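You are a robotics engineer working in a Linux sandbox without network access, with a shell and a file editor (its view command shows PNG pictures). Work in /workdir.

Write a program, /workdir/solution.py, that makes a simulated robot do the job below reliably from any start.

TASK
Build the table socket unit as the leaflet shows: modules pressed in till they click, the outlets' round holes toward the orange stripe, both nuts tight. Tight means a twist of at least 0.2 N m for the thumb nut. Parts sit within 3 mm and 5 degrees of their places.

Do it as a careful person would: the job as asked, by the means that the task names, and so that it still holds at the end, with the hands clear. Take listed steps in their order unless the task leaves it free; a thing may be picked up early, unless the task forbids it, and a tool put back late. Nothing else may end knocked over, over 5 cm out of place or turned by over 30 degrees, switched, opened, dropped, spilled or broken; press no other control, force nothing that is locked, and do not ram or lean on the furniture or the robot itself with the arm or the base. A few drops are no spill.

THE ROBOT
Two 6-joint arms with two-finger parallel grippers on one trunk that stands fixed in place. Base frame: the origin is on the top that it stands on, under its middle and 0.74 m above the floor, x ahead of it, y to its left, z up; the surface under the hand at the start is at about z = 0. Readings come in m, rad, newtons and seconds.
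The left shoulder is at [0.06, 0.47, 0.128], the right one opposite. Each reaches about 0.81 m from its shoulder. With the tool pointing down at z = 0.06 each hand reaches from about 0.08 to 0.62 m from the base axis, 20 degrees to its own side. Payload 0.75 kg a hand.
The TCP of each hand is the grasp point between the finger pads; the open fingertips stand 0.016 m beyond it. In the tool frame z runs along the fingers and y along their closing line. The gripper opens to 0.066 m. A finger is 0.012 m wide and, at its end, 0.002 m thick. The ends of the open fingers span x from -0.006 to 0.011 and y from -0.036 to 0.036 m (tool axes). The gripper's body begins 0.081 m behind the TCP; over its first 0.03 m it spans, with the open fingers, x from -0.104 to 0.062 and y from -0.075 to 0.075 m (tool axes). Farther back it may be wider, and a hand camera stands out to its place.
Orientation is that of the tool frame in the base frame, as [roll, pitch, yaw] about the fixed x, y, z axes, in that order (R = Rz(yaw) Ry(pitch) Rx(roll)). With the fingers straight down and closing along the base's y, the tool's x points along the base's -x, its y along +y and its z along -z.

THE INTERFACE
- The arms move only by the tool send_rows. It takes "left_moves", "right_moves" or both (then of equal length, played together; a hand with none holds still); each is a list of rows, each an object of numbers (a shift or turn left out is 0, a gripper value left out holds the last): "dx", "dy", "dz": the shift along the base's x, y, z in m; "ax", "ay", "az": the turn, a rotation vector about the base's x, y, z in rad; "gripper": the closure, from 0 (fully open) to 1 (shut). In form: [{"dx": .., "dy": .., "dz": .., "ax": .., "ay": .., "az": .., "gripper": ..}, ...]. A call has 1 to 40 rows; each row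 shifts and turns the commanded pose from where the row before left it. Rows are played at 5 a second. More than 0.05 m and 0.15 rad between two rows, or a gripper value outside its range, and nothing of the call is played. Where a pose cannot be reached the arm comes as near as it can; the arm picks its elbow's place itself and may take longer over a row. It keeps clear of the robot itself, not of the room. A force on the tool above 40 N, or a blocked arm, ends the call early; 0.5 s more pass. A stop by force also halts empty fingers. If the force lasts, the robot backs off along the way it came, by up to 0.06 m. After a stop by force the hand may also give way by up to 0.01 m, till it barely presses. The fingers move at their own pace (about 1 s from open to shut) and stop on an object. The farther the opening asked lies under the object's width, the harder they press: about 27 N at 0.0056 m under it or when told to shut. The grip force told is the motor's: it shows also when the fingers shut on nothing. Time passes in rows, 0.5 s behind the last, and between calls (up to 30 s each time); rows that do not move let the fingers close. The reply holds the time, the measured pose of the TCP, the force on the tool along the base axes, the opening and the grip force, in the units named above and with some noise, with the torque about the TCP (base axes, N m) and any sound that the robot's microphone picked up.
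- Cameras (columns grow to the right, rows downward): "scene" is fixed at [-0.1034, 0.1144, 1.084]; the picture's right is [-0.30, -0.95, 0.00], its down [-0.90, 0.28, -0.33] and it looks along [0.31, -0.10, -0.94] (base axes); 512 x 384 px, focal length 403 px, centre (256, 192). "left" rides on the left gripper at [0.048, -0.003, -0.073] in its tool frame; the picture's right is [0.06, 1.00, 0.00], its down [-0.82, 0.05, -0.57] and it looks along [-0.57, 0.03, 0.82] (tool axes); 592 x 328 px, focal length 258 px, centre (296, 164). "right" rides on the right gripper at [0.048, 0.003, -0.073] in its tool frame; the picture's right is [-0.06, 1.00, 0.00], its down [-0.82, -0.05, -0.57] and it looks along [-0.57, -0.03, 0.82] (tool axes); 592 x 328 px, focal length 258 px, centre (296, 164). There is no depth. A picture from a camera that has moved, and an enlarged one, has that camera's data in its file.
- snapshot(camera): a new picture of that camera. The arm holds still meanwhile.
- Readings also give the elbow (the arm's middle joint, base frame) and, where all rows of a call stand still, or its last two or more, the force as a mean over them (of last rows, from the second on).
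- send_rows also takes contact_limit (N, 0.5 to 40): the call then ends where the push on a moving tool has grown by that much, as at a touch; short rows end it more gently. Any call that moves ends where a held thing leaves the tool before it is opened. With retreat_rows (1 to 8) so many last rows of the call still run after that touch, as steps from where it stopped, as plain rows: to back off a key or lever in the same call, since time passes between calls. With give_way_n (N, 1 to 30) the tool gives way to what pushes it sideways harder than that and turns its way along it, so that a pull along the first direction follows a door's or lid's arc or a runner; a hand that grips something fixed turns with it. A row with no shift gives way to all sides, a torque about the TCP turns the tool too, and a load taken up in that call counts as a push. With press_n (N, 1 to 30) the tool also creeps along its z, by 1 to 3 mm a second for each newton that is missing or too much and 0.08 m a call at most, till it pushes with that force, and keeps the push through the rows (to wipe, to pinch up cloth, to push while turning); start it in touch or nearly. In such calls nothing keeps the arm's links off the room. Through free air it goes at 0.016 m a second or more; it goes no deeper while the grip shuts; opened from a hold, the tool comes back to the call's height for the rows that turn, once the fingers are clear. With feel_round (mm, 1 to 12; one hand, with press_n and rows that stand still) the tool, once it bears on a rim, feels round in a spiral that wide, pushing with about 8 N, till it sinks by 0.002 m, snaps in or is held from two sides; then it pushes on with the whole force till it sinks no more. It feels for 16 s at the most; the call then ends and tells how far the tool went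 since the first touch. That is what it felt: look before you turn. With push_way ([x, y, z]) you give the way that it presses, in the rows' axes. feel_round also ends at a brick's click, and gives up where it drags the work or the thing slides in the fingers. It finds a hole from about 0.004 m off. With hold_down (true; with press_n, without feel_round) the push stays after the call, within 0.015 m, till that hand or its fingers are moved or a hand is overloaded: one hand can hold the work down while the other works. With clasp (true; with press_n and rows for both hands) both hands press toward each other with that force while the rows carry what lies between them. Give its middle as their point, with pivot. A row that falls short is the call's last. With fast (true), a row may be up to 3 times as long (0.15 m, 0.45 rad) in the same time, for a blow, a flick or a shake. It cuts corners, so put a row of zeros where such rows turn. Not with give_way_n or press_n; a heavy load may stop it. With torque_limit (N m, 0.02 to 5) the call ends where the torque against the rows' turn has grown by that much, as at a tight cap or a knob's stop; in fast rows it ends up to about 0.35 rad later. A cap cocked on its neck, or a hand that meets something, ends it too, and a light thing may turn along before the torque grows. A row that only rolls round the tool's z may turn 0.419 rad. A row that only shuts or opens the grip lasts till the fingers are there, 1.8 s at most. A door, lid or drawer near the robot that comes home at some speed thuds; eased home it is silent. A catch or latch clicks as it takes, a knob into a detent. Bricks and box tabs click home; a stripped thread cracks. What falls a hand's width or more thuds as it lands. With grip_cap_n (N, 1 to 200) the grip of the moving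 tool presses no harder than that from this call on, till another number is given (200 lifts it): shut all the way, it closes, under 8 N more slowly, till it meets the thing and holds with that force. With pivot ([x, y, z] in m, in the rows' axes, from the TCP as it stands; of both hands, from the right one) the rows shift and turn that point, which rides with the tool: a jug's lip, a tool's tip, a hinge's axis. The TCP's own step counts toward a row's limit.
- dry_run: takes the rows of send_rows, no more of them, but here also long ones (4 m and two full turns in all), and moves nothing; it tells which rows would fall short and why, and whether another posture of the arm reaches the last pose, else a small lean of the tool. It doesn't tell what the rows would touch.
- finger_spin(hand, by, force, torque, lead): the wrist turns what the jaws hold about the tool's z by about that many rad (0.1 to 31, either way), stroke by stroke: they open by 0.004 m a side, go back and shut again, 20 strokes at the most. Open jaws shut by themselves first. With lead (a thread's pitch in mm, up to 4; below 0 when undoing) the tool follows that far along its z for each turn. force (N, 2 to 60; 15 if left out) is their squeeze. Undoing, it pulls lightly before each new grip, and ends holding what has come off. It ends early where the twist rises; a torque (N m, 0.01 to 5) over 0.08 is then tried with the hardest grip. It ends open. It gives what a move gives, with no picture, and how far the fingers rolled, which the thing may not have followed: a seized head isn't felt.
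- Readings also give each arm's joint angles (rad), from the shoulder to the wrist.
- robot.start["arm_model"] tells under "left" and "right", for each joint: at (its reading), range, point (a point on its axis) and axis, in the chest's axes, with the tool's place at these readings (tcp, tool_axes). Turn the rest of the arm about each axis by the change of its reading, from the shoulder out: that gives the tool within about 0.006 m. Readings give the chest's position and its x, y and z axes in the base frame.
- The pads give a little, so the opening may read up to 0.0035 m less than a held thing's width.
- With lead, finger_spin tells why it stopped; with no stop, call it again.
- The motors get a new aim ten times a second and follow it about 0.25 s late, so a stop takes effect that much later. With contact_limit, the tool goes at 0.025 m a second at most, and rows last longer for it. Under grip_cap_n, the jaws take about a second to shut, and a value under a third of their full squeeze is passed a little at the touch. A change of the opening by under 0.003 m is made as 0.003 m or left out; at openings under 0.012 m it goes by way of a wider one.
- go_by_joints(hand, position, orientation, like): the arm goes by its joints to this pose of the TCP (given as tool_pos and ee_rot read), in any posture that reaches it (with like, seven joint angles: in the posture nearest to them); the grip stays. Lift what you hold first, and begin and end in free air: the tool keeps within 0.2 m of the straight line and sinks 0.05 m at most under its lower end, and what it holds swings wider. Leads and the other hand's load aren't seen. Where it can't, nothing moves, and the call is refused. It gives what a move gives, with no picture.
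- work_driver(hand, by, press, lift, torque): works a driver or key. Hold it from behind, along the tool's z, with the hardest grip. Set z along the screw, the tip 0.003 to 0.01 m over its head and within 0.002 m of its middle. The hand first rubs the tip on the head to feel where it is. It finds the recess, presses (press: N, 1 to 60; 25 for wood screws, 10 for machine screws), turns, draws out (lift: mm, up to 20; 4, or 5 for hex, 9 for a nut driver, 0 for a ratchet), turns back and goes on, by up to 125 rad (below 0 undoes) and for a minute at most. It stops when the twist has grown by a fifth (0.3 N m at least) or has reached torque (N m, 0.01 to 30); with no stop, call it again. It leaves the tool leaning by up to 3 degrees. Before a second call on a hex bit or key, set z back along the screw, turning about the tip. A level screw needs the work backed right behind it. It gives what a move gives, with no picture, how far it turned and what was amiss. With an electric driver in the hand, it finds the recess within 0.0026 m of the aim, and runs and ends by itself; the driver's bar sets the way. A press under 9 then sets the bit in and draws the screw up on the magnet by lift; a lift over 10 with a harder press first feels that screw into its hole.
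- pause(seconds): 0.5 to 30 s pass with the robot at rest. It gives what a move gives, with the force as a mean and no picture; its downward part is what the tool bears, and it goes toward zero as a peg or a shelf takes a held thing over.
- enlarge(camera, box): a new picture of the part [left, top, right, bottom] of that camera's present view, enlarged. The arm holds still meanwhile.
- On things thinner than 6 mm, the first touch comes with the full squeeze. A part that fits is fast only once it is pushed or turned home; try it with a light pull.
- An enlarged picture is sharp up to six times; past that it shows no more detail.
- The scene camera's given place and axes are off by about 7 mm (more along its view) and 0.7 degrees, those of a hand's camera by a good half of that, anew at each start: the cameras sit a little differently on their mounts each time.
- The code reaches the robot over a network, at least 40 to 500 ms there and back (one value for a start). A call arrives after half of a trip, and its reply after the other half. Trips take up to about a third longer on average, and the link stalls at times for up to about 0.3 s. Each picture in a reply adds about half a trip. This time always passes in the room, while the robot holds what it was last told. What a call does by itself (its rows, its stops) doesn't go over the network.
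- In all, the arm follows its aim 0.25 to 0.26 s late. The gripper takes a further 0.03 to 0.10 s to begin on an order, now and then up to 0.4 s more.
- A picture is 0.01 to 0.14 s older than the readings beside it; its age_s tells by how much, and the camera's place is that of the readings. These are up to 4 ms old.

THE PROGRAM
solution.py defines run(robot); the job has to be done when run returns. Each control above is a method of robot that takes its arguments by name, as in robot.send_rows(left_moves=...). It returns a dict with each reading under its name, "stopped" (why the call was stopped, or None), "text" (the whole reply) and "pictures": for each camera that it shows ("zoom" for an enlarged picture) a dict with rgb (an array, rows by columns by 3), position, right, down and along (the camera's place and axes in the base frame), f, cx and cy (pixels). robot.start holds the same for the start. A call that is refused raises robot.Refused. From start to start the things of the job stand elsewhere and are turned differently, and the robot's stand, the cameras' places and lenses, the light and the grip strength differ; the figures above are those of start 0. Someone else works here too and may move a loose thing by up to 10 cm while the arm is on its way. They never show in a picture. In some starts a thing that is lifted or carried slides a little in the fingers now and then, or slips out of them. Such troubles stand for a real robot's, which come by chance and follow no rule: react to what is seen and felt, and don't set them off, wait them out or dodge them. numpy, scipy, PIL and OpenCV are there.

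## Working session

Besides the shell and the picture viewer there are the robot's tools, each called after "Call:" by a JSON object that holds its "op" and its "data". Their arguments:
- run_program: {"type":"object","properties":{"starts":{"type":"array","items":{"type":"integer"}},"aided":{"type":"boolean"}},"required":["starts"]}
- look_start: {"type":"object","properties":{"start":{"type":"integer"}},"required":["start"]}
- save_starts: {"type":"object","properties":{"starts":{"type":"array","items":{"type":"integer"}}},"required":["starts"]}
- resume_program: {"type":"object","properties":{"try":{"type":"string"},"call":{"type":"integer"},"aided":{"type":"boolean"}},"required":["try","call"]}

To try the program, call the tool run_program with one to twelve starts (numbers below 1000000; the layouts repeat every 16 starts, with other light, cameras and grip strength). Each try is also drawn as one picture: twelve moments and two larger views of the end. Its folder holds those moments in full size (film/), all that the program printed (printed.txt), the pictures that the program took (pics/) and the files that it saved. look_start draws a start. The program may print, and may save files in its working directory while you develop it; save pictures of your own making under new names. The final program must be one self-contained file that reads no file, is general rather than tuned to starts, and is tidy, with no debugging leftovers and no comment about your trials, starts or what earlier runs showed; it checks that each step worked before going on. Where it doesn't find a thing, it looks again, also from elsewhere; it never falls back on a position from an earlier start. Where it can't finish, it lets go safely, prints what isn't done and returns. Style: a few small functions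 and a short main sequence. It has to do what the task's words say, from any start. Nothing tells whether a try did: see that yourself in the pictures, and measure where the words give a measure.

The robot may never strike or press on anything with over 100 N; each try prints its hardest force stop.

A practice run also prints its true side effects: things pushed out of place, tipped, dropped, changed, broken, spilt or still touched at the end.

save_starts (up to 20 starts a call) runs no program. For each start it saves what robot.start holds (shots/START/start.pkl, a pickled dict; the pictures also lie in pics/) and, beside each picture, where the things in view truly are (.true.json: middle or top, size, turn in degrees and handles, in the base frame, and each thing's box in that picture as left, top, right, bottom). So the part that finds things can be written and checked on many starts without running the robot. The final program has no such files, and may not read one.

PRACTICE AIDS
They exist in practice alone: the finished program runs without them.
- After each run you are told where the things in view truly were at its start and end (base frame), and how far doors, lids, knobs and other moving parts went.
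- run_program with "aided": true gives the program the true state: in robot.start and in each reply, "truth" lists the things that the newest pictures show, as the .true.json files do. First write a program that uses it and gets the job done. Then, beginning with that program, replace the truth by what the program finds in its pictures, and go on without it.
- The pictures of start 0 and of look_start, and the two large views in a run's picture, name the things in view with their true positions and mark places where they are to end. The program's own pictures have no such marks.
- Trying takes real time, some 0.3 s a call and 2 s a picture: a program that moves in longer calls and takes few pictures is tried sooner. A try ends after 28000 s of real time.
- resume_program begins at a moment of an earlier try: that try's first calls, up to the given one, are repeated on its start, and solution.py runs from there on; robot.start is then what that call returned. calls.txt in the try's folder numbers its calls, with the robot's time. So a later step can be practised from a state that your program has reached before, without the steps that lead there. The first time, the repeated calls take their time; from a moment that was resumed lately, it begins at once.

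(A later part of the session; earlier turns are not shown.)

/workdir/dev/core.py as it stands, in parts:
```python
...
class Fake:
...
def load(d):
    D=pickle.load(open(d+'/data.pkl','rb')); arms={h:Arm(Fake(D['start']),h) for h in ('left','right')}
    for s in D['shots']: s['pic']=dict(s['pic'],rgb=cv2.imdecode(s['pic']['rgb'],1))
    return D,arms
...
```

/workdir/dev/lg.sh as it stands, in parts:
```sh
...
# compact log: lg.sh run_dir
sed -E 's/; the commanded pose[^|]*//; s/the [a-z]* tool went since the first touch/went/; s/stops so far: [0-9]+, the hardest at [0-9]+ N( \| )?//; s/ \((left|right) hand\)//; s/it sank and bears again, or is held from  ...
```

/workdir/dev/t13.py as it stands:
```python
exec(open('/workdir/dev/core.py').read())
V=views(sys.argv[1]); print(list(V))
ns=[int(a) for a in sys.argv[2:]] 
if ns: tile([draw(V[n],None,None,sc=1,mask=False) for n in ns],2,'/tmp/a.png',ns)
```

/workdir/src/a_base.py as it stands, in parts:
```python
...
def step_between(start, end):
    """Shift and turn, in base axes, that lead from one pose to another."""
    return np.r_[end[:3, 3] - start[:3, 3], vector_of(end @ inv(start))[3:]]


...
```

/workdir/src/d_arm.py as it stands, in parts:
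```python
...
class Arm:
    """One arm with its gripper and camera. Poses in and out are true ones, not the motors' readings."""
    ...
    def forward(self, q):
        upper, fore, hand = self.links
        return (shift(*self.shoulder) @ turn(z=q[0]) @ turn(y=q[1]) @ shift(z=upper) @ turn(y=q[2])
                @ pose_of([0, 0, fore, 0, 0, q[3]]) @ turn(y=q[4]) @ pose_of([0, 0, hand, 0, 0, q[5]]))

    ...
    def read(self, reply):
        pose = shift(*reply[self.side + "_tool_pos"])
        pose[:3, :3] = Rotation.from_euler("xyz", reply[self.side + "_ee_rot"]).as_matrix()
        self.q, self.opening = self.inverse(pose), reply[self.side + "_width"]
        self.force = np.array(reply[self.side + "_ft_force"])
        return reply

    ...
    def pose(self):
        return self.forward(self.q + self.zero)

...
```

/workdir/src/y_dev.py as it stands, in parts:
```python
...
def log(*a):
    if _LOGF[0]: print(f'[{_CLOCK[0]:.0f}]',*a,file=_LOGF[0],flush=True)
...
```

Call:
{"op": "run_program", "data": {"starts": [2,3,8,14], "aided": true}}

```text
start 2: the program ran to its end; ended at 435 s after 203 calls; force stops 1, the hardest at 40 N; side effects: none; picture: runs/016_start2/film.png
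truly, at the start (base frame, m): socket housing middle [0.26, 0.02, 0.038], turned -89.0 degrees; face plate middle [0.421, 0.024, 0.03], turned -89.0 degrees; fuse module middle [0.202, -0.345, 0.027], turned 174.0 degrees; outlet module middle [0.233, 0.23, 0.027], turned -5.0 degrees; outlet module middle [0.365, -0.161, 0.027], turned 153.0 degrees; outlet module middle [0.469, 0.297, 0.027], turned 126.0 degrees; charger module middle [0.177, -0.193, 0.023], turned 97.0 degrees; video module middle [0.206, 0.345, 0.027], turned -124.0 degrees; network module middle [0.351, 0.236, 0.027], turned 110.0 degrees; audio module middle [0.342, -0.344, 0.027], turned 102.0 degrees; thumb nut middle [0.4, 0.38, 0.018], turned 42.0 degrees; thumb nut middle [0.457, -0.275, 0.018], turned -3.0 degrees; socket kit board middle [0.338, 0.022, 0.009], turned -89.0 degrees; socket unit leaflet middle [0.623, 0.0, 0.133], turned -90.0 degrees
truly, at the end (base frame, m): socket housing middle [0.261, 0.022, 0.038], turned -89.0 degrees; face plate middle [0.422, 0.025, 0.03], turned -89.0 degrees; fuse module middle [0.233, 0.1, 0.049], turned 91.0 degrees; outlet module middle [0.234, 0.047, 0.041], turned -89.0 degrees; outlet module middle [0.235, -0.005, 0.041], turned -89.0 degrees; outlet module middle [0.402, 0.283, 0.027], turned 132.0 degrees; charger module middle [0.285, 0.1, 0.042], turned -89.0 degrees; video module middle [0.286, 0.049, 0.042], turned 91.0 degrees; network module middle [0.287, -0.003, 0.041], turned -88.0 degrees; audio module middle [0.289, -0.055, 0.044], turned 2.0 degrees; thumb nut middle [0.401, 0.381, 0.018], turned 42.0 degrees; thumb nut middle [0.458, -0.274, 0.018], turned -3.0 degrees; socket kit board middle [0.339, 0.023, 0.009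], turned -89.0 degrees; socket unit leaflet middle [0.623, 0.0, 0.133], turned -90.0 degrees
TROUBLE the outlet is no longer where it was

start 3: the program ran to its end; ended at 288 s after 151 calls; force stops 0; side effects: power fuse is still touched; picture: runs/016_start3/film.png
truly, at the start (base frame, m): socket housing middle [0.191, 0.014, 0.036], turned -83.0 degrees; face plate middle [0.423, 0.022, 0.03], turned -90.0 degrees; fuse module middle [0.309, -0.338, 0.027], turned -14.0 degrees; outlet module middle [0.438, 0.316, 0.027], turned 74.0 degrees; outlet module middle [0.41, -0.173, 0.027], turned 178.0 degrees; outlet module middle [0.32, 0.383, 0.027], turned 136.0 degrees; charger module middle [0.174, -0.24, 0.023], turned -94.0 degrees; video module middle [0.249, 0.302, 0.027], turned -90.0 degrees; network module middle [0.31, 0.224, 0.027], turned -77.0 degrees; audio module middle [0.319, -0.25, 0.027], turned 131.0 degrees; thumb nut middle [0.499, 0.286, 0.014], turned 26.0 degrees; thumb nut middle [0.442, -0.23, 0.018], turned 2.0 degrees; socket kit board middle [0.34, 0.022, 0.009], turned -90.0 degrees; socket unit leaflet middle [0.615, 0.029, 0.133], turned -89.0 degrees
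truly, at the end (base frame, m): socket housing middle [0.171, 0.057, 0.034], turned -83.0 degrees; face plate middle [0.423, 0.022, 0.03], turned -90.0 degrees; fuse module middle [0.118, 0.089, 0.061], turned 99.0 degrees; outlet module middle [0.438, 0.316, 0.027], turned 74.0 degrees; outlet module middle [0.41, -0.173, 0.027], turned 178.0 degrees; outlet module middle [0.32, 0.383, 0.027], turned 136.0 degrees; charger module middle [0.184, 0.137, 0.053], turned 97.0 degrees; video module middle [0.193, 0.085, 0.041], turned 97.0 degrees; network module middle [0.199, 0.034, 0.043], turned 97.0 degrees; audio module middle [0.206, -0.018, 0.041], turned 97.0 degrees; thumb nut middle [0.499, 0.286, 0.014], turned 26.0 degrees; thumb nut middle [0.442, -0.23, 0.018], turned 2.0 degrees; socket kit board middle [0.34, 0.022, 0.009], turned -90.0 degrees
TROUBLE not in

start 8: the program ran to its end; ended at 154 s after 72 calls; force stops 1, the hardest at 40 N; side effects: none; picture: runs/016_start8/film.png
truly, at the start (base frame, m): socket housing middle [0.262, 0.022, 0.038], turned -90.0 degrees; face plate middle [0.423, 0.022, 0.03], turned -90.0 degrees; fuse module middle [0.191, -0.176, 0.027], turned -95.0 degrees; outlet module middle [0.176, 0.239, 0.024], turned 16.0 degrees; outlet module middle [0.319, -0.174, 0.027], turned 23.0 degrees; outlet module middle [0.284, 0.405, 0.024], turned 114.0 degrees; charger module middle [0.472, -0.206, 0.027], turned -111.0 degrees; video module middle [0.178, 0.363, 0.024], turned -10.0 degrees; network module middle [0.325, 0.232, 0.027], turned -104.0 degrees; audio module middle [0.197, -0.363, 0.024], turned 66.0 degrees; thumb nut middle [0.411, 0.291, 0.018], turned -90.0 degrees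; thumb nut middle [0.415, -0.307, 0.018], turned 109.0 degrees; socket kit board middle [0.34, 0.022, 0.009], turned -90.0 degrees; socket unit leaflet middle [0.615, 0.022, 0.133], turned -90.0 degrees
truly, at the end (base frame, m): socket housing middle [0.263, 0.023, 0.038], turned -90.0 degrees; face plate middle [0.424, 0.023, 0.03], turned -90.0 degrees; fuse module middle [0.191, -0.175, 0.027], turned -95.0 degrees; outlet module middle [0.176, 0.24, 0.024], turned 17.0 degrees; outlet module middle [0.319, -0.173, 0.027], turned 23.0 degrees; outlet module middle [0.285, 0.406, 0.024], turned 114.0 degrees; charger module middle [0.289, 0.102, 0.042], turned -90.0 degrees; video module middle [0.178, 0.363, 0.024], turned -9.0 degrees; network module middle [0.326, 0.233, 0.027], turned -104.0 degrees; audio module middle [0.198, -0.363, 0.024], turned 66.0 degrees; thumb nut middle [0.412, 0.292, 0.018], turned -90.0 degrees; thumb nut middle [0.415, -0.306, 0.018], turned 109.0 degrees; socket kit board middle [0.341, 0.023, 0.009], turned -90.0 degrees
TROUBLE the fingers missed the video

start 14: the program ran to its end; ended at 171 s after 75 calls; force stops 0; side effects: none; picture: runs/016_start14/film.png
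truly, at the start (base frame, m): socket housing middle [0.229, 0.037, 0.038], turned 105.0 degrees; face plate middle [0.42, 0.021, 0.03], turned -90.0 degrees; fuse module middle [0.209, -0.321, 0.027], turned 111.0 degrees; outlet module middle [0.237, 0.232, 0.027], turned -6.0 degrees; outlet module middle [0.321, -0.188, 0.027], turned -98.0 degrees; outlet module middle [0.438, 0.276, 0.027], turned -45.0 degrees; charger module middle [0.287, -0.274, 0.027], turned 106.0 degrees; video module middle [0.441, 0.362, 0.027], turned 113.0 degrees; network module middle [0.344, 0.231, 0.027], turned 174.0 degrees; audio module middle [0.477, -0.284, 0.027], turned -54.0 degrees; thumb nut middle [0.223, 0.4, 0.014], turned 175.0 degrees; thumb nut middle [0.385, -0.342, 0.018], turned 106.0 degrees; socket kit board middle [0.337, 0.022, 0.009], turned -90.0 degrees; socket unit leaflet middle [0.615, 0.022, 0.133], turned -90.0 degrees
truly, at the end (base frame, m): socket housing middle [0.229, 0.037, 0.038], turned 105.0 degrees; face plate middle [0.42, 0.021, 0.03], turned -90.0 degrees; fuse module middle [0.209, -0.321, 0.027], turned 111.0 degrees; outlet module middle [0.237, 0.232, 0.027], turned -6.0 degrees; outlet module middle [0.321, -0.188, 0.027], turned -98.0 degrees; outlet module middle [0.439, 0.276, 0.027], turned -45.0 degrees; charger module middle [0.224, -0.045, 0.041], turned 105.0 degrees; video module middle [0.311, 0.092, 0.027], turned -15.0 degrees; network module middle [0.344, 0.231, 0.027], turned 174.0 degrees; audio module middle [0.477, -0.284, 0.027], turned -54.0 degrees; thumb nut middle [0.223, 0.4, 0.014], turned 175.0 degrees; thumb nut middle [0.385, -0.341, 0.018], turned 106.0 degrees; socket kit board middle [0.337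, 0.022, 0.009], turned -90.0 degrees; socket unit leaflet middle [0.615, 0.022, 0.133], turned -90.0 degrees
TROUBLE an arm was stopped on its way
```

```bash
cd /workdir; cat runs/016_start2/log.txt | sed 's/; the commanded pose is now the measured one//; s/the [a-z]* tool went since the first touch/went/' | cut -c1-190 | head -64
```

```text
[105] housing [267.36  20.73  47.71   0.21  -0.13 -88.14] [array([ 0.18, -0.44,  0.03, -0.09, -1.58, -4.21]), array([ 0.34,  0.4 , -0.5 , -0.73, -2.22, -1.15])]
[110] ===== charger plan 0.2 right [-5.74  0.   -5.35  0.   15.    0.  ]
[123] held [ 0.9   0.13 -0.07  0.32 -2.18 -0.18] 0.0439
[131]    H [ 0.4  -0.16 -0.75 -0.17  0.07 -0.09] 0.88 held [ 0.74  0.02 -0.21 -0.57 -1.49 -0.29]
[131] above [-0.84  1.1  47.22 -0.06 -1.79 -0.27] [2.8 4.9 0.1]
[133]    H [ 0.14 -0.12  0.13  0.08 -0.03  0.02] 0.85 held [ 0.74 -0.01 -0.24 -0.99 -1.38 -0.56]
[133] again [ 1.12 -1.09 29.25 -0.09 -0.56 -0.06] [ 3.4  8.2 -0.4]
[135] line 0.029 [-0.69 -0.01 29.13  0.05  0.24 -0.08] [ 3.6  8.1 -0.3]
[137] line 0.02 [ 0.04  0.06 19.9  -0.04  0.23  0.08] [1.4 4.7 2.1]
[140]   # 58 send_rows went: [-0.0001, -0.0001, -0.0072] | stopped in row 2 (right hand): it sank and bears again, or is held from two sides
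[140] felt [-0.16  0.17  7.82  0.21  0.73  0.17] [-0.5 -1.2  0.9]
[142]   # 59 send_rows stops so far: 1, the hardest at 40 N | stopped in row 8 (right hand): the force on the tool passed its limit at 40 N (the readings are from after the stop)
[142] pressed [-2.03  0.69  1.25  0.89  2.42  0.1 ] [-0.6  0.7  1.4]
[144]   # 60 send_rows stops so far: 1, the hardest at 40 N
[144] open [-1.26 -0.46  2.56  0.65  2.08  0.16] [-2.4 -4.7 -1.1]
[146]   # 61 send_rows stops so far: 1, the hardest at 40 N
[146] up [-1.19  1.64  3.83 -0.17 -0.16  0.09]
[146]    H [-1.86  0.56  0.08 -0.04 -0.03 -0.12] 0.82
[146] seat [-0.04  0.05  1.21  2.47  0.19  0.49] 0.94
[153]   # 63 send_rows stops so far: 1, the hardest at 40 N
[156]   # 64 send_rows stops so far: 1, the hardest at 40 N
[156] ===== video plan 0.0 left [-3.   0.  -6.5  0.   0.   0. ]
[162]   # 66 send_rows stops so far: 1, the hardest at 40 N
[164]   # 68 send_rows stops so far: 1, the hardest at 40 N
[166]   # 69 send_rows stops so far: 1, the hardest at 40 N
[167]   # 70 send_rows stops so far: 1, the hardest at 40 N
[169]   # 71 send_rows stops so far: 1, the hardest at 40 N
[171]   # 72 send_rows stops so far: 1, the hardest at 40 N
[171] held [-0.97  0.15  0.39  0.44 -0.03 -0.07] 0.0439
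[177]   # 74 send_rows stops so far: 1, the hardest at 40 N
[177]    H [-0.19  0.37  0.88 -0.08  0.02  0.21] 0.84 held [-0.8   0.18 -0.34  0.4   0.28 -0.15]
[177] above [-2.99  2.   44.59 -1.34  2.04  0.07] [-0.7  0.9  0.8]
[179]   # 76 send_rows stops so far: 1, the hardest at 40 N
[179]    H [ 0.04  0.23 -0.17  0.14  0.01 -0.  ] 0.85 held [-0.83  0.18 -0.29  0.44  0.33 -0.09]
[179] again [ 1.48  2.09 37.83 -0.26 -0.04  0.06] [ 3.2 -4.6 -0.2]
[182]   # 78 send_rows stops so far: 1, the hardest at 40 N
[182] line 0.029 [-1.11 -1.02 29.03 -0.   -0.24  0.12] [ 3.2 -4.5 -0.3]
[183]   # 79 send_rows stops so far: 1, the hardest at 40 N
[183] line 0.02 [-0.06 -0.73 21.13  0.25  0.03 -0.28] [-0.3  0.2  0.2]
[187]   # 80 send_rows went: [-0.0001, 0.0001, -0.0064] | stops so far: 1, the hardest at 40 N | stopped in row 2 (left hand): it sank and bears again, or is held from two sides
[187] felt [-0.1  -0.19  7.26  0.42 -0.27 -0.28] [-0.4 -2.3  3.9]
[189]   # 81 send_rows stops so far: 1, the hardest at 40 N
[191]   # 82 send_rows stops so far: 1, the hardest at 40 N | stopped in row 2 (left hand): the force on the tool changed by as much as was asked; the commanded pose now lies on the row's li
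[191] pressed [-0.02 -0.13 -0.16  0.83 -1.57  0.01] [ 0.2 -0.7 -4.3]
[192]   # 83 send_rows stops so far: 1, the hardest at 40 N
[192] open [-1.65 -0.82  1.86  0.39 -0.61 -0.28] [-2.   2.9 -1.1]
[194]   # 84 send_rows stops so far: 1, the hardest at 40 N
[194] up [-1.73  0.14  5.02  0.12  0.46 -0.06]
[194]    H [ 0.09 -0.32 -0.21  0.05  0.04 -0.04] 0.85
[194] seat [-1.72 -0.3   2.41  0.94 -0.83  0.12] 0.86
[198]   # 86 send_rows stops so far: 1, the hardest at 40 N
[198] ===== network plan 0.0 left [-3.   0.  -6.5  0.   0.   0. ]
[205]   # 88 send_rows stops so far: 1, the hardest at 40 N
[208]   # 90 send_rows stops so far: 1, the hardest at 40 N
[209]   # 91 send_rows stops so far: 1, the hardest at 40 N
[211]   # 92 send_rows stops so far: 1, the hardest at 40 N
[212]   # 93 send_rows stops so far: 1, the hardest at 40 N
[214]   # 94 send_rows stops so far: 1, the hardest at 40 N
[214] held [ 0.01 -0.1  -0.4  -0.4  -0.8  -0.21] 0.0439
[222]   # 96 send_rows stops so far: 1, the hardest at 40 N
[222]    H [ 0.12 -0.29  0.24  0.27  0.02  0.  ] 0.64 held [-0.28 -0.11 -0.08 -0.71 -0.28 -0.29]
[222] above [ 0.24  2.68 46.54 -1.77  3.11  0.04] [0.6 0.5 0.9]
[224]   # 98 send_rows stops so far: 1, the hardest at 40 N
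[224]    H [-0.42  0.04 -0.09 -0.02 -0.18  0.21] 0.64 held [-0.41 -0.07  0.11 -0.71 -0.16 -0.35]
```

```bash
cd /workdir; cat > dev/lg.sh <<'EOF'
#!/bin/bash
# compact log: lg.sh run_dir
sed -E 's/; the commanded pose[^|]*//; s/the [a-z]* tool went since the first touch/went/; s/stops so far: [0-9]+, the hardest at [0-9]+ N( \| )?//; s/ \((left|right) hand\)//; s/it sank and bears again, or is held from two sides/SANK/; s/the force on the tool changed by as much as was asked/TOUCH/; s/the force on the tool passed its limit at ([0-9]+) N \(the readings are from after the stop\)/LIMIT \1/; s/stopped in row/row/; s/ +/ /g' $1/log.txt | grep -vE '# [0-9]+ send_rows ?$'
EOF
chmod +x dev/lg.sh; dev/lg.sh runs/016_start2 | grep -E "=====|#|felt|pressed|seat|line 0.02 |TROUB" | cut -c1-170 | tail -48; echo; dev/lg.sh runs/016_start3 | cut -c1-170 | grep -vE "above|again|open|up "
```

```text
[146] seat [-0.04 0.05 1.21 2.47 0.19 0.49] 0.94
[156] ===== video plan 0.0 left [-3. 0. -6.5 0. 0. 0. ]
[183] line 0.02 [-0.06 -0.73 21.13 0.25 0.03 -0.28] [-0.3 0.2 0.2]
[187] # 80 send_rows went: [-0.0001, 0.0001, -0.0064] | row 2: SANK
[187] felt [-0.1 -0.19 7.26 0.42 -0.27 -0.28] [-0.4 -2.3 3.9]
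[191] # 82 send_rows row 2: TOUCH
[191] pressed [-0.02 -0.13 -0.16 0.83 -1.57 0.01] [ 0.2 -0.7 -4.3]
[194] seat [-1.72 -0.3 2.41 0.94 -0.83 0.12] 0.86
[198] ===== network plan 0.0 left [-3. 0. -6.5 0. 0. 0. ]
[228] line 0.02 [ 0.23 -0.24 22.57 0.01 -0.18 0.23] [ 0.1 -1. 2.3]
[232] # 102 send_rows went: [0.0, 0.0001, -0.0071] | row 2: SANK
[232] felt [ 0.18 0.32 6.28 0.22 -0.43 0.23] [ 0.6 -1.8 1.8]
[234] # 103 send_rows heard: snap | 
[236] # 104 send_rows row 3: TOUCH
[236] pressed [ 0.48 0.24 -1.24 0.69 -1.84 0.24] [ 0.2 -1.6 2.1]
[239] seat [-1.05 -0.06 0.89 0.57 -0.82 0.28] 0.83
[248] ===== audio plan 0.0 right [-3. 0. -6.5 0. 0. 0. ]
[272] line 0.02 [ 0.62 -0.37 20.41 -0.16 0.2 0.31] [0.5 0.4 1.9]
[276] # 125 send_rows went: [-0.0001, -0.0001, -0.0067] | row 2: SANK
[276] felt [ 0.82 -0.2 7.21 -0.28 0.5 -0.06] [-0.7 -0.9 -2.4]
[280] # 127 send_rows row 3: TOUCH
[280] pressed [ 0.89 -0.3 0.85 0.13 1.18 0.11] [-0.2 -0.8 -4.9]
[284] seat [-0.95 0.07 3.79 1.56 -0.08 0.65] 0.8
[291] ===== fuse plan 0.07 right [ -0. 0.05 -6.9 -11.77 -11.77 -89.44]
[320] line 0.02 [ 0.11 0.09 19.23 -0.09 0.22 0.34] [0.7 2. 1.3]
[323] # 147 send_rows went: [0.0, -0.0002, -0.0056] | row 2: SANK
[323] felt [0.29 0.52 7. 0.41 0.08 0.46] [0.2 0.1 0.6]
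[327] # 149 send_rows row 2: TOUCH
[327] pressed [ 0.33 4.86 1.6 3.19 -0.52 0.35] [0.2 2.7 0.7]
[330] seat [ 0.73 -0.45 8.09 -2.84 1.25 -0.12] 0.74
[339] ===== outlet plan 0.0 left [-3. 0. -6.5 0. 0. 0. ]
[363] line 0.02 [-0.35 -0.2 21.48 -0.11 0.04 0.2 ] [1.9 0.1 1.4]
[366] # 170 send_rows went: [0.0, 0.0, -0.007] | row 2: SANK
[366] felt [-0.01 0.18 6.9 0.05 -0.14 0.2 ] [ 0. -1.2 4.1]
[369] # 171 send_rows heard: snap | 
[371] # 172 send_rows row 2: TOUCH
[371] pressed [ 0.18 0.16 -1.2 0.37 -1.32 0.15] [ 0.4 0.3 -4.7]
[374] seat [-0.91 0.37 1.5 -0.3 1.26 0.04] 0.9
[382] ===== outlet plan 0.0 right [ 3. 0. -6.5 -0. -0. -180. ]
[408] line 0.02 [ 0.75 0.06 20.54 0.13 -0.1 0.21] [-0.8 0.4 0.9]
[411] # 193 send_rows went: [0.0, 0.0, -0.0069] | row 2: SANK
[411] felt [ 0.19 -0.29 8.24 0.3 0.02 0.24] [0.3 2.8 3.2]
[414] # 194 send_rows heard: snap | 
[416] # 195 send_rows row 2: TOUCH
[416] pressed [ 0.51 -0.47 0.53 0.43 1.1 0.26] [ 0.6 -1. -4.4]
[419] seat [ 0.75 0.05 2.61 0.93 -1.37 -0.07] 0.9
[428] ===== outlet plan 0.02 left [ -0. 1.44 -6.81 -6.28 -6.28 -89.84]
[434] TROUBLE the outlet is no longer where it was

[96] housing [193. 14.15 44.14 3.09 -3.48 -82.6 ] [array([-0.35, 0.45, -0.13, 1.38, -0.84, 1.87]), array([ 1.66, 0.62, 0. , -3.1 , -3.12, -2.07])]
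[101] ===== charger plan 0.08 right [ 0. -5.74 -5.35 -11.77 11.77 89.44]
[113] held [-0.88 0.13 1.88 0.17 0.66 0.14] 0.0441
[120] H [ 0.41 -0.88 -0.87 0.04 0.05 0.19] 0.86 held [-1.85 0.09 4.66 0.04 3.69 0.16]
[122] H [-0.14 -0.35 0.34 -0.13 0.04 -0.1 ] 0.86 held [-1.92 0.06 4.78 0.08 3.82 0.2 ]
[123] line 0.029 [-0.27 -0.77 34.6 0.38 0.08 0.03] [ 0.6 3.4 -1. ]
[125] line 0.02 [-0.87 0.39 23.84 0.08 0.75 -0.47] [-0.3 2.7 12.8]
[128] # 58 send_rows went: [0.0047, -0.0003, -0.0056] | row 2: SANK
[128] felt [-0.16 4.38 17.74 -0. 0.9 0.49] [0.7 3.2 2.8]
[132] # 60 send_rows row 3: TOUCH
[132] pressed [-0.37 9.5 11.12 1.44 3.03 -0.23] [-0.9 0.5 3.6]
[135] H [-0.1 -0.07 -0.19 0.14 -0.06 -0.02] 0.83
[135] seat [-0.39 8.84 0.77 -0.12 -1.01 0.67] 0.43
[149] ===== video plan 0.0 left [-3. 0. -6.5 0. 0. 0. ]
[162] held [ 0.9 0.06 0.95 0.02 0.21 -0.18] 0.0441
[169] H [-0.65 1.01 0.42 0.04 0.08 -0.11] 0.78 held [ 1.1 0.03 0.46 0.03 0.36 -0.09]
[170] H [-0.13 0.17 0.03 0.08 -0.05 0.07] 0.78 held [ 1.12 0.03 0.41 0. 0.34 -0.15]
[172] line 0.029 [-0.35 -0.12 30.32 0.22 -0.06 0.07] [ 0.7 -4.3 -0.2]
[174] line 0.02 [-0.65 -0.92 21.73 0.04 -0.31 -0.06] [ 0.4 -0.6 0.6]
[176] # 82 send_rows went: [0.0005, 0.0001, -0.0063] | row 2: SANK
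[176] felt [-0.11 0.05 6.68 0.09 -0.7 0.02] [-0.6 0.6 1.5]
[179] # 83 send_rows heard: snap
[180] # 84 send_rows row 2: TOUCH
[180] pressed [ 1.05 -0. -1.48 0.27 -1.91 -0.12] [ 1.1 -0.7 -1. ]
[183] H [ 0.58 -0.39 -0.04 -0.01 0.01 0.04] 0.8
[183] seat [-0.13 0.15 0.44 0.22 2.16 0.12] 0.84
[187] ===== network plan 0.0 left [-3. 0. -6.5 0. 0. 0. ]
[201] held [ 1.97 -0.1 -1.87 -0.04 -1.82 -0.24] 0.0441
[208] H [-0.1 -0.01 -0.31 -0.09 -0.12 -0.11] 0.73 held [ 1.1 -0.03 -0.94 0.05 -0.31 -0.07]
[209] H [-0.36 -0.11 0.3 -0.12 -0. 0.05] 0.76 held [ 1.07 0.01 -0.9 0.08 -0.33 -0.07]
[211] line 0.029 [ 0.17 0.19 29.47 0.27 -0.19 -0.27] [ 0. -2.5 0.9]
[212] line 0.02 [ 0.3 0.06 22.02 0.04 -0.19 -0.06] [-0.3 -1. 1.2]
[216] # 104 send_rows went: [0.0005, 0.0001, -0.0064] | row 2: SANK
[216] felt [ 0.17 0.09 7.06 0.04 -0.58 0.01] [-0.9 3.2 0. ]
[220] # 106 send_rows row 3: TOUCH
[220] pressed [ 1.84 1.12 -0.08 0.3 -2.01 -0.06] [-1. 3.1 -0.6]
[222] H [ 0.49 -0.13 -0.35 0.12 -0.08 0.11] 0.77
[222] seat [-0.03 -0.48 3.38 1.36 1.67 -0.06] 0.92
[230] ===== audio plan 0.0 right [-3. 0. -6.5 0. 0. 0. ]
[240] held [ 0.4 -0.06 2.06 0.27 -0.36 0.19] 0.0441
[244] H [ 0.63 1.07 -0.09 -0.02 -0. -0.13] 0.63 held [ 0.44 -0.05 1.87 -0.01 -0.19 -0.13]
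[246] H [-0.37 -0.09 0.14 -0.19 -0.13 0.05] 0.65 held [ 0.43 -0.06 1.9 -0.14 -0.2 -0.1 ]
[248] line 0.029 [ 0.15 -0.61 29.39 0.23 -0.16 -0.15] [0.3 0.4 1.7]
[249] line 0.02 [ 0.08 -0.13 19.95 0.25 -0.03 -0.02] [0. 0.3 1.1]
[252] # 127 send_rows went: [0.0017, -0.0002, -0.0076] | row 2: SANK
[252] felt [ 0.92 -0.52 5.75 0.42 0. -0.02] [-1. -0.9 1.9]
[255] # 128 send_rows heard: snap
[256] # 129 send_rows row 3: TOUCH
[256] pressed [ 1.44 -0.65 -2.68 1.11 -0.39 0.23] [-0.2 -0.9 -2.3]
[259] H [-0.3 -0.01 -0.46 0.11 -0.21 -0.25] 0.67
[259] seat [-0.55 -0.32 0.38 2.06 0.09 0.47] 0.86
[263] ===== fuse plan 0.02 right [-1.44 0. -6.81 0. -8. 0. ]
[274] held [ 0.33 -0.01 1.83 -0.2 0.29 -0.14] 0.0441
[279] H [ 3.87 0.07 1.18 -1.89 -1.84 -0.29] 0.18 held [ 0.25 -0.03 1.37 -0.52 3.48 -0.21]
[282] H [-1.6 2.89 -3.11 -1.58 -0.44 -0.56] 0.12 held [ 0.2 -0.06 1.44 -0.58 3.73 -0.26]
[284] line 0.029 [ -0.03 -10.51 37.46 -0.94 -1.07 -0.62] [ 7.1 -2.6 8. ]
[285] line 0.02 [ 0.99 -8.37 35.99 -0.91 -1.71 -0.59] [ 7.4 -13.3 24.9]
[287] # 149 send_rows went: [-0.045, -0.0016, -0.0118]
[288] # 150 send_rows row 3: TOUCH
[288] felt [ 4.58 36.81 26.54 1.67 0.14 4. ] [0.3 2.8 0.7]
[288] H [ 2.72 5.48 -2.68 -1.8 -1.36 -0.62] 0.16 held [-0.38 0.44 1.37 2.41 6.28 -0.51]
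[288] NOT IN [ 4.82 36.97 26.81 -1.39 2.59 3.76] [0.3 2.8 0.7]
[288] TROUBLE not in
```

```bash
cd /workdir; dev/lg.sh runs/016_start8 | cut -c1-170 | tail -9; dev/lg.sh runs/016_start14 | cut -c1-170 | tail -12; python dev/t13.py runs/016_start3 | cut -c60-; python dev/t13.py runs/016_start8 | cut -c60-;  awk '/^## 6[6-9]|^## 7/{p=1} p' runs/016_start8/replies.txt | grep -E "^##|left_tool|left_ft|left_width|heard|stopped" | paste -s -d' ' | sed 's/## /\n/g' | cut -c1-200
```

```text
[128] pressed [ 2.16 -1. 0.3 -0.73 -2.62 -0.15] [-1.2 -1.6 -1.9]
[129] open [ 3.09 -0.49 0.64 -0.79 -2.85 -0.16] [0.9 3.8 0.5]
[131] up [-1.63 0.57 3.23 0.17 -0.34 0. ]
[131] H [-1.28 0.73 0.09 -0.1 0.05 -0.09] 0.85
[131] seat [ 0.85 -0.21 1.22 -2.38 0.26 0.22] 0.9
[140] ===== video plan 0.02 left [-1.44 0. -6.81 0. -8. 0. ]
[150] # 69 send_rows left hand out of reach, approached as far as the arm can: row 1 (row 1: the arm would meet the robot's body; short by 0.006 m and 0.017 rad) | 
[150] # 70 send_rows left hand out of reach, approached as far as the arm can: row 1 (row 1: the arm would meet the robot's body; short by 0.01 m and 0.017 rad) | 
[154] TROUBLE the fingers missed the video
[132] felt [-0.71 -0.23 7.62 -0.19 0.05 -0.26] [0.6 1.2 3.4]
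[135] # 59 send_rows heard: snap
[136] # 60 send_rows row 3: TOUCH
[136] pressed [-0.89 0.03 -0.67 -0.72 -0.75 -0.2 ] [-1.2 -1.5 -3.4]
[137] open [-1.6 0.49 0.85 -0.17 0.16 -0.11] [-2. -2.8 -1.1]
[139] up [-0.69 -1.14 6.44 -0.08 0.35 0.16]
[139] H [-0.13 -0.05 -0.17 -0.04 -0.03 0.02] 0.88
[139] seat [-0.77 0.02 0.75 -0.35 0.01 -0.16] 0.9
[149] ===== video plan 0.0 left [-3. 0. -6.5 0. 0. 0. ]
[163] held [ 0.18 0.12 1.24 0.43 -0.42 -0.02] 0.0438
[171] # 75 send_rows row 33: the held thing left the tool
[171] TROUBLE an arm was stopped on its way
5, 37, 39, 41, 43, 45, 51, 53, 55, 63, 67, 69, 75, 77, 79, 87, 89, 91, 97, 99, 101, 109, 112, 114, 120, 122, 124, 132, 134, 136, 142, 144, 146, 151]
5, 37, 39, 41, 43, 45, 51, 53, 55, 62, 65, 67]

7 send_rows {'left_moves': 15} left_tool_pos: [0.1777, 0.0497, 0.2344] left_ft_force: [-0.6, 4.3, -2.1] left_width: 0.0661 
8 snapshot {'camera': 'left'} 
9 send_rows {'left_moves': 8} left_tool_pos: [0.2514, 0.0721, 0.1748] left_ft_force: [2.5, -3.9, 0.2] left_width: 0.0661 
10 snapshot {'camera': 'left'} 
11 send_rows {'left_moves': 15} left_tool_pos: [0.2319, 0.1016, 0.142] left_ft_force: [1.6, -2.6, 0.5] left_width: 0.0661 
12 snapshot {'camera': 'left'} 
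13 send_rows {'left_moves': 15} left_tool_pos: [0.2525, 0.0935, 0.1538] left_ft_force: [-2.0, 2.3, -0.7] left_width: 0.0661 
14 snapshot {'camera': 'left'} 
15 send_rows {'left_moves': 37} left_tool_pos: [0.2388, 0.0681, 0.1369] left_ft_force: [1.3, -2.4, 0.3] left_width: 0.0661 
16 snapshot {'camera': 'left'} 
17 send_rows {'left_moves': 23} left_tool_pos: [0.3272, 0.3708, 0.2547] left_ft_force: [-0.3, -0.4, -2.2] left_width: 0.0661 
18 send_rows {'right_moves': 15} left_tool_pos: [0.3272, 0.371, 0.2558] left_ft_force: [-0.1, 0.1, -1.7] left_width: 0.0661 
19 snapshot {'camera': 'right'} 
20 send_rows {'right_moves': 8} left_tool_pos: [0.3273, 0.3709, 0.2567] left_ft_force: [0.9, -0.7, -1.2] left_width: 0.0661 
21 snapshot {'camera': 'right'} 
22 send_rows {'right_moves': 15} left_tool_pos: [0.3274, 0.3709, 0.2571] left_ft_force: [-0.2, -0.2, -1.0] left_width: 0.0661 
23 snapshot {'camera': 'right'} 
24 send_rows {'right_moves': 15} left_tool_pos: [0.3274, 0.3709, 0.2576] left_ft_force: [1.3, 0.6, -1.0] left_width: 0.0661 
25 snapshot {'camera': 'right'} 
26 send_rows {'right_moves': 37} left_tool_pos: [0.3272, 0.3709, 0.2587] left_ft_force: [0.3, -1.0, -0.5] left_width: 0.0661 
27 snapshot {'camera': 'right'} 
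28 send_rows {'right_moves': 15} left_tool_pos: [0.3271, 0.3709, 0.259] left_ft_force: [0.8, -0.5, -0.4] left_width: 0.0661 
29 snapshot {'camera': 'right'} 
30 send_rows {'right_moves': 12} left_tool_pos: [0.3269, 0.371, 0.2593] left_ft_force: [1.0, 1.1, -0.6] left_width: 0.0661 
31 snapshot {'camera': 'right'} 
32 send_rows {'right_moves': 9} left_tool_pos: [0.3269, 0.371, 0.2595] left_ft_force: [0.4, -1.4, 0.1] left_width: 0.0661 
33 snapshot {'camera': 'right'} 
34 send_rows {'right_moves': 10} left_tool_pos: [0.3268, 0.371, 0.2597] left_ft_force: [0.4, -1.0, -0.2] left_width: 0.0661 
35 snapshot {'camera': 'right'} 
36 send_rows {'left_moves': 8} left_tool_pos: [0.2248, 0.289, 0.2454] left_ft_force: [3.2, -2.8, 1.0] left_width: 0.0661 
37 snapshot {'camera': 'left'} 
38 send_rows {'left_moves': 9} left_tool_pos: [0.3251, 0.1815, 0.2472] left_ft_force: [-2.4, 2.2, -1.2] left_width: 0.0661 
39 snapshot {'camera': 'left'} 
40 send_rows {'left_moves': 10} left_tool_pos: [0.3259, 0.3774, 0.2556] left_ft_force: [3.4, -1.1, 0.3] left_width: 0.0661 
41 snapshot {'camera': 'left'} 
42 send_rows {'right_moves': 12} left_tool_pos: [0.3254, 0.3776, 0.2557] left_ft_force: [2.0, -1.0, 1.6] left_width: 0.0661 
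43 snapshot {'camera': 'right'} 
44 send_rows {'right_moves': 25} left_tool_pos: [0.3248, 0.3779, 0.2559] left_ft_force: [1.2, -1.4, 0.3] left_width: 0.0661 
45 snapshot {'camera': 'right'} 
46 send_rows {'right_moves': 1} left_tool_pos: [0.3247, 0.3779, 0.2559] left_ft_force: [2.9, 0.0, 0.8] left_width: 0.0661 
47 send_rows {'right_moves': 3} left_tool_pos: [0.3247, 0.3779, 0.256] left_ft_force: [1.1, 0.3, 0.4] left_width: 0.0661 
48 send_rows {'right_moves': 3} left_tool_pos: [0.3246, 0.378, 0.256] left_ft_force: [1.7, -1.0, 0.5] left_width: 0.0661 
49 send_rows {'right_moves': 1} left_tool_pos: [0.3245, 0.378, 0.2561] left_ft_force: [0.7, -0.6, -0.6] left_width: 0.0661 
50 send_rows {'right_moves': 4} left_tool_pos: [0.3244, 0.378, 0.2561] left_ft_force: [0.8, 0.2, -0.9] left_width: 0.0661 
51 snapshot {'camera': 'right'} 
52 send_rows {'right_moves': 15} left_tool_pos: [0.324, 0.3779, 0.2564] left_ft_force: [1.0, -1.2, 0.0] left_width: 0.0661 
53 snapshot {'camera': 'right'} 
54 send_rows {'right_moves': 5} left_tool_pos: [0.324, 0.378, 0.2564] left_ft_force: [0.8, 0.4, -0.4] left_width: 0.0661 
55 snapshot {'camera': 'right'} 
56 send_rows {'right_moves': 2} left_tool_pos: [0.3239, 0.378, 0.2565] left_ft_force: [1.5, -0.1, -0.4] left_width: 0.0661 
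57 send_rows {'right_moves': 3} left_tool_pos: [0.3239, 0.378, 0.2565] left_ft_force: [1.2, -0.2, 0.9] left_width: 0.0661 
58 send_rows {'right_moves': 2, 'press_n': 9, 'push_way': [-0.00013862425328943774, -0.0005562867387984279, -0.9999998356641767], 'feel_round': 4} left_tool_pos: [0.3239, 0.378, 0.2566] left_ft_force:
59 send_rows {'right_moves': 10, 'press_n': 30, 'push_way': [-0.00013862425328943774, -0.0005562867387984279, -0.9999998356641767]} left_tool_pos: [0.3238, 0.3781, 0.2565] left_ft_force: [1.1, -0.3, 0
60 send_rows {'right_moves': 1} left_tool_pos: [0.3238, 0.3781, 0.2565] left_ft_force: [0.9, -0.3, 1.0] left_width: 0.0661 
61 send_rows {'right_moves': 5} left_tool_pos: [0.3238, 0.3781, 0.2564] left_ft_force: [1.1, -0.5, -0.2] left_width: 0.0661 
62 snapshot {'camera': 'right'} 
63 send_rows {'right_moves': 26} left_tool_pos: [0.3237, 0.3781, 0.2563] left_ft_force: [0.8, -1.1, 0.1] left_width: 0.0661 
64 send_rows {'left_moves': 13} left_tool_pos: [0.1687, 0.3639, 0.115] left_ft_force: [0.9, -0.4, 1.4] left_width: 0.0661 
65 snapshot {'camera': 'left'} 
66 send_rows {'left_moves': 27} left_tool_pos: [0.161, 0.3661, 0.0899] left_ft_force: [-0.9, -0.7, 2.0] left_width: 0.0661 
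67 snapshot {'camera': 'left'} 
68 send_rows {'left_moves': 1} left_tool_pos: [0.1613, 0.3668, 0.0897] left_ft_force: [-0.9, 0.0, 0.3] left_width: 0.0589 
69 send_rows {'left_moves': 3} left_tool_pos: [0.1618, 0.3662, 0.0826] left_ft_force: [-0.5, 0.8, 0.4] left_width: 0.0589 
70 send_rows {'left_moves': 5} left_tool_pos: [0.1617, 0.3663, 0.0824] left_ft_force: [0.9, 1.0, 1.3] left_width: 0.0589 
71 send_rows {'left_moves': 1} left_tool_pos: [0.1619, 0.3662, 0.0825] left_ft_force: [-0.5, -0.4, 0.9] left_width: 0.0 
72 send_rows {'left_moves': 4} left_tool_pos: [0.1614, 0.3657, 0.1202] left_ft_force: [0.3, -0.1, -1.9] left_width: 0.0
```

```bash
cd /workdir
cat > dev/t15.py <<'EOF'
exec(open('/workdir/dev/core.py').read())
st0=pickle.load(open('shots/1/start.pkl','rb'))
arms={s:Arm(Fake(st0),s) for s in('left','right')}
def jac(a,q): return np.array([step_between(a.forward(q),a.forward(q+1e-5*e))/1e-5 for e in np.eye(6)]).T
for st in (1,8,33):
  for side in ('left','right'):
    a=arms[side]; D=[d for d in pickle.load(open(f'runs/013_start{st}/hyst.pkl','rb')) if d['side']==side]
    out=[]
    for p in range(2):
        P=[d for d in D if d['tag'][1]==p and d['tag'][0]!='base']
        tau=np.array([jac(a,d['q']).T@d['F'] for d in P]); lag=np.array([d['cmd']-d['q'] for d in P])
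        out.append(' '.join(f"{np.polyfit(lag[:,j],tau[:,j],1)[0]:6.0f}({np.corrcoef(lag[:,j],tau[:,j])[0,1]:.1f},{tau[:,j].std():.2f})" for j in range(6)))
    print(st,side[0],' | '.join(out))
EOF
python dev/t15.py; python dev/t13.py runs/016_start3 53 55 63 144 >/dev/null
```

```text
1 l     -0(-0.0,0.14)    -20(-0.5,0.36)    -96(-0.8,0.76)     -6(-0.2,0.10)     -3(-0.0,0.43)      0(0.0,0.02) |    -19(-0.2,0.23)    -20(-0.5,0.57)    -87(-0.7,0.93)     -7(-0.2,0.10)      1(0.0,0.61)     -1(-0.2,0.02)
1 r    -17(-0.4,0.16)    -16(-0.5,0.30)    -87(-0.8,0.69)    -10(-0.3,0.11)    -48(-0.4,0.45)      0(0.0,0.02) |    -14(-0.2,0.22)    -14(-0.4,0.46)    -78(-0.8,0.75)     -7(-0.2,0.11)     20(0.2,0.51)     -0(-0.1,0.02)
8 l     -4(-0.1,0.15)    -15(-0.4,0.37)    -98(-0.9,0.77)     -7(-0.2,0.09)    -38(-0.3,0.42)     -1(-0.1,0.02) |    -11(-0.1,0.22)    -22(-0.5,0.54)    -92(-0.7,0.84)      2(0.0,0.09)      1(0.0,0.56)     -1(-0.1,0.02)
8 r     -2(-0.0,0.14)    -12(-0.4,0.30)    -90(-0.9,0.74)    -11(-0.3,0.10)    -32(-0.2,0.44)     -1(-0.1,0.02) |     -9(-0.1,0.25)    -17(-0.5,0.45)    -86(-0.8,0.71)     -7(-0.2,0.11)     13(0.1,0.53)     -1(-0.2,0.02)
33 l    -21(-0.4,0.17)    -17(-0.5,0.35)    -99(-0.8,0.80)     -2(-0.1,0.10)    -56(-0.4,0.45)     -1(-0.1,0.02) |      2(0.0,0.23)    -23(-0.6,0.53)    -70(-0.6,0.81)     -2(-0.0,0.11)      8(0.1,0.55)     -1(-0.1,0.02)
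33 r    -10(-0.2,0.16)    -10(-0.3,0.30)    -90(-0.8,0.70)     -6(-0.2,0.11)    -21(-0.2,0.42)     -2(-0.2,0.03) |     -0(-0.0,0.26)    -19(-0.5,0.45)    -68(-0.6,0.71)     -9(-0.3,0.11)      2(0.0,0.50)     -1(-0.1,0.02)
```

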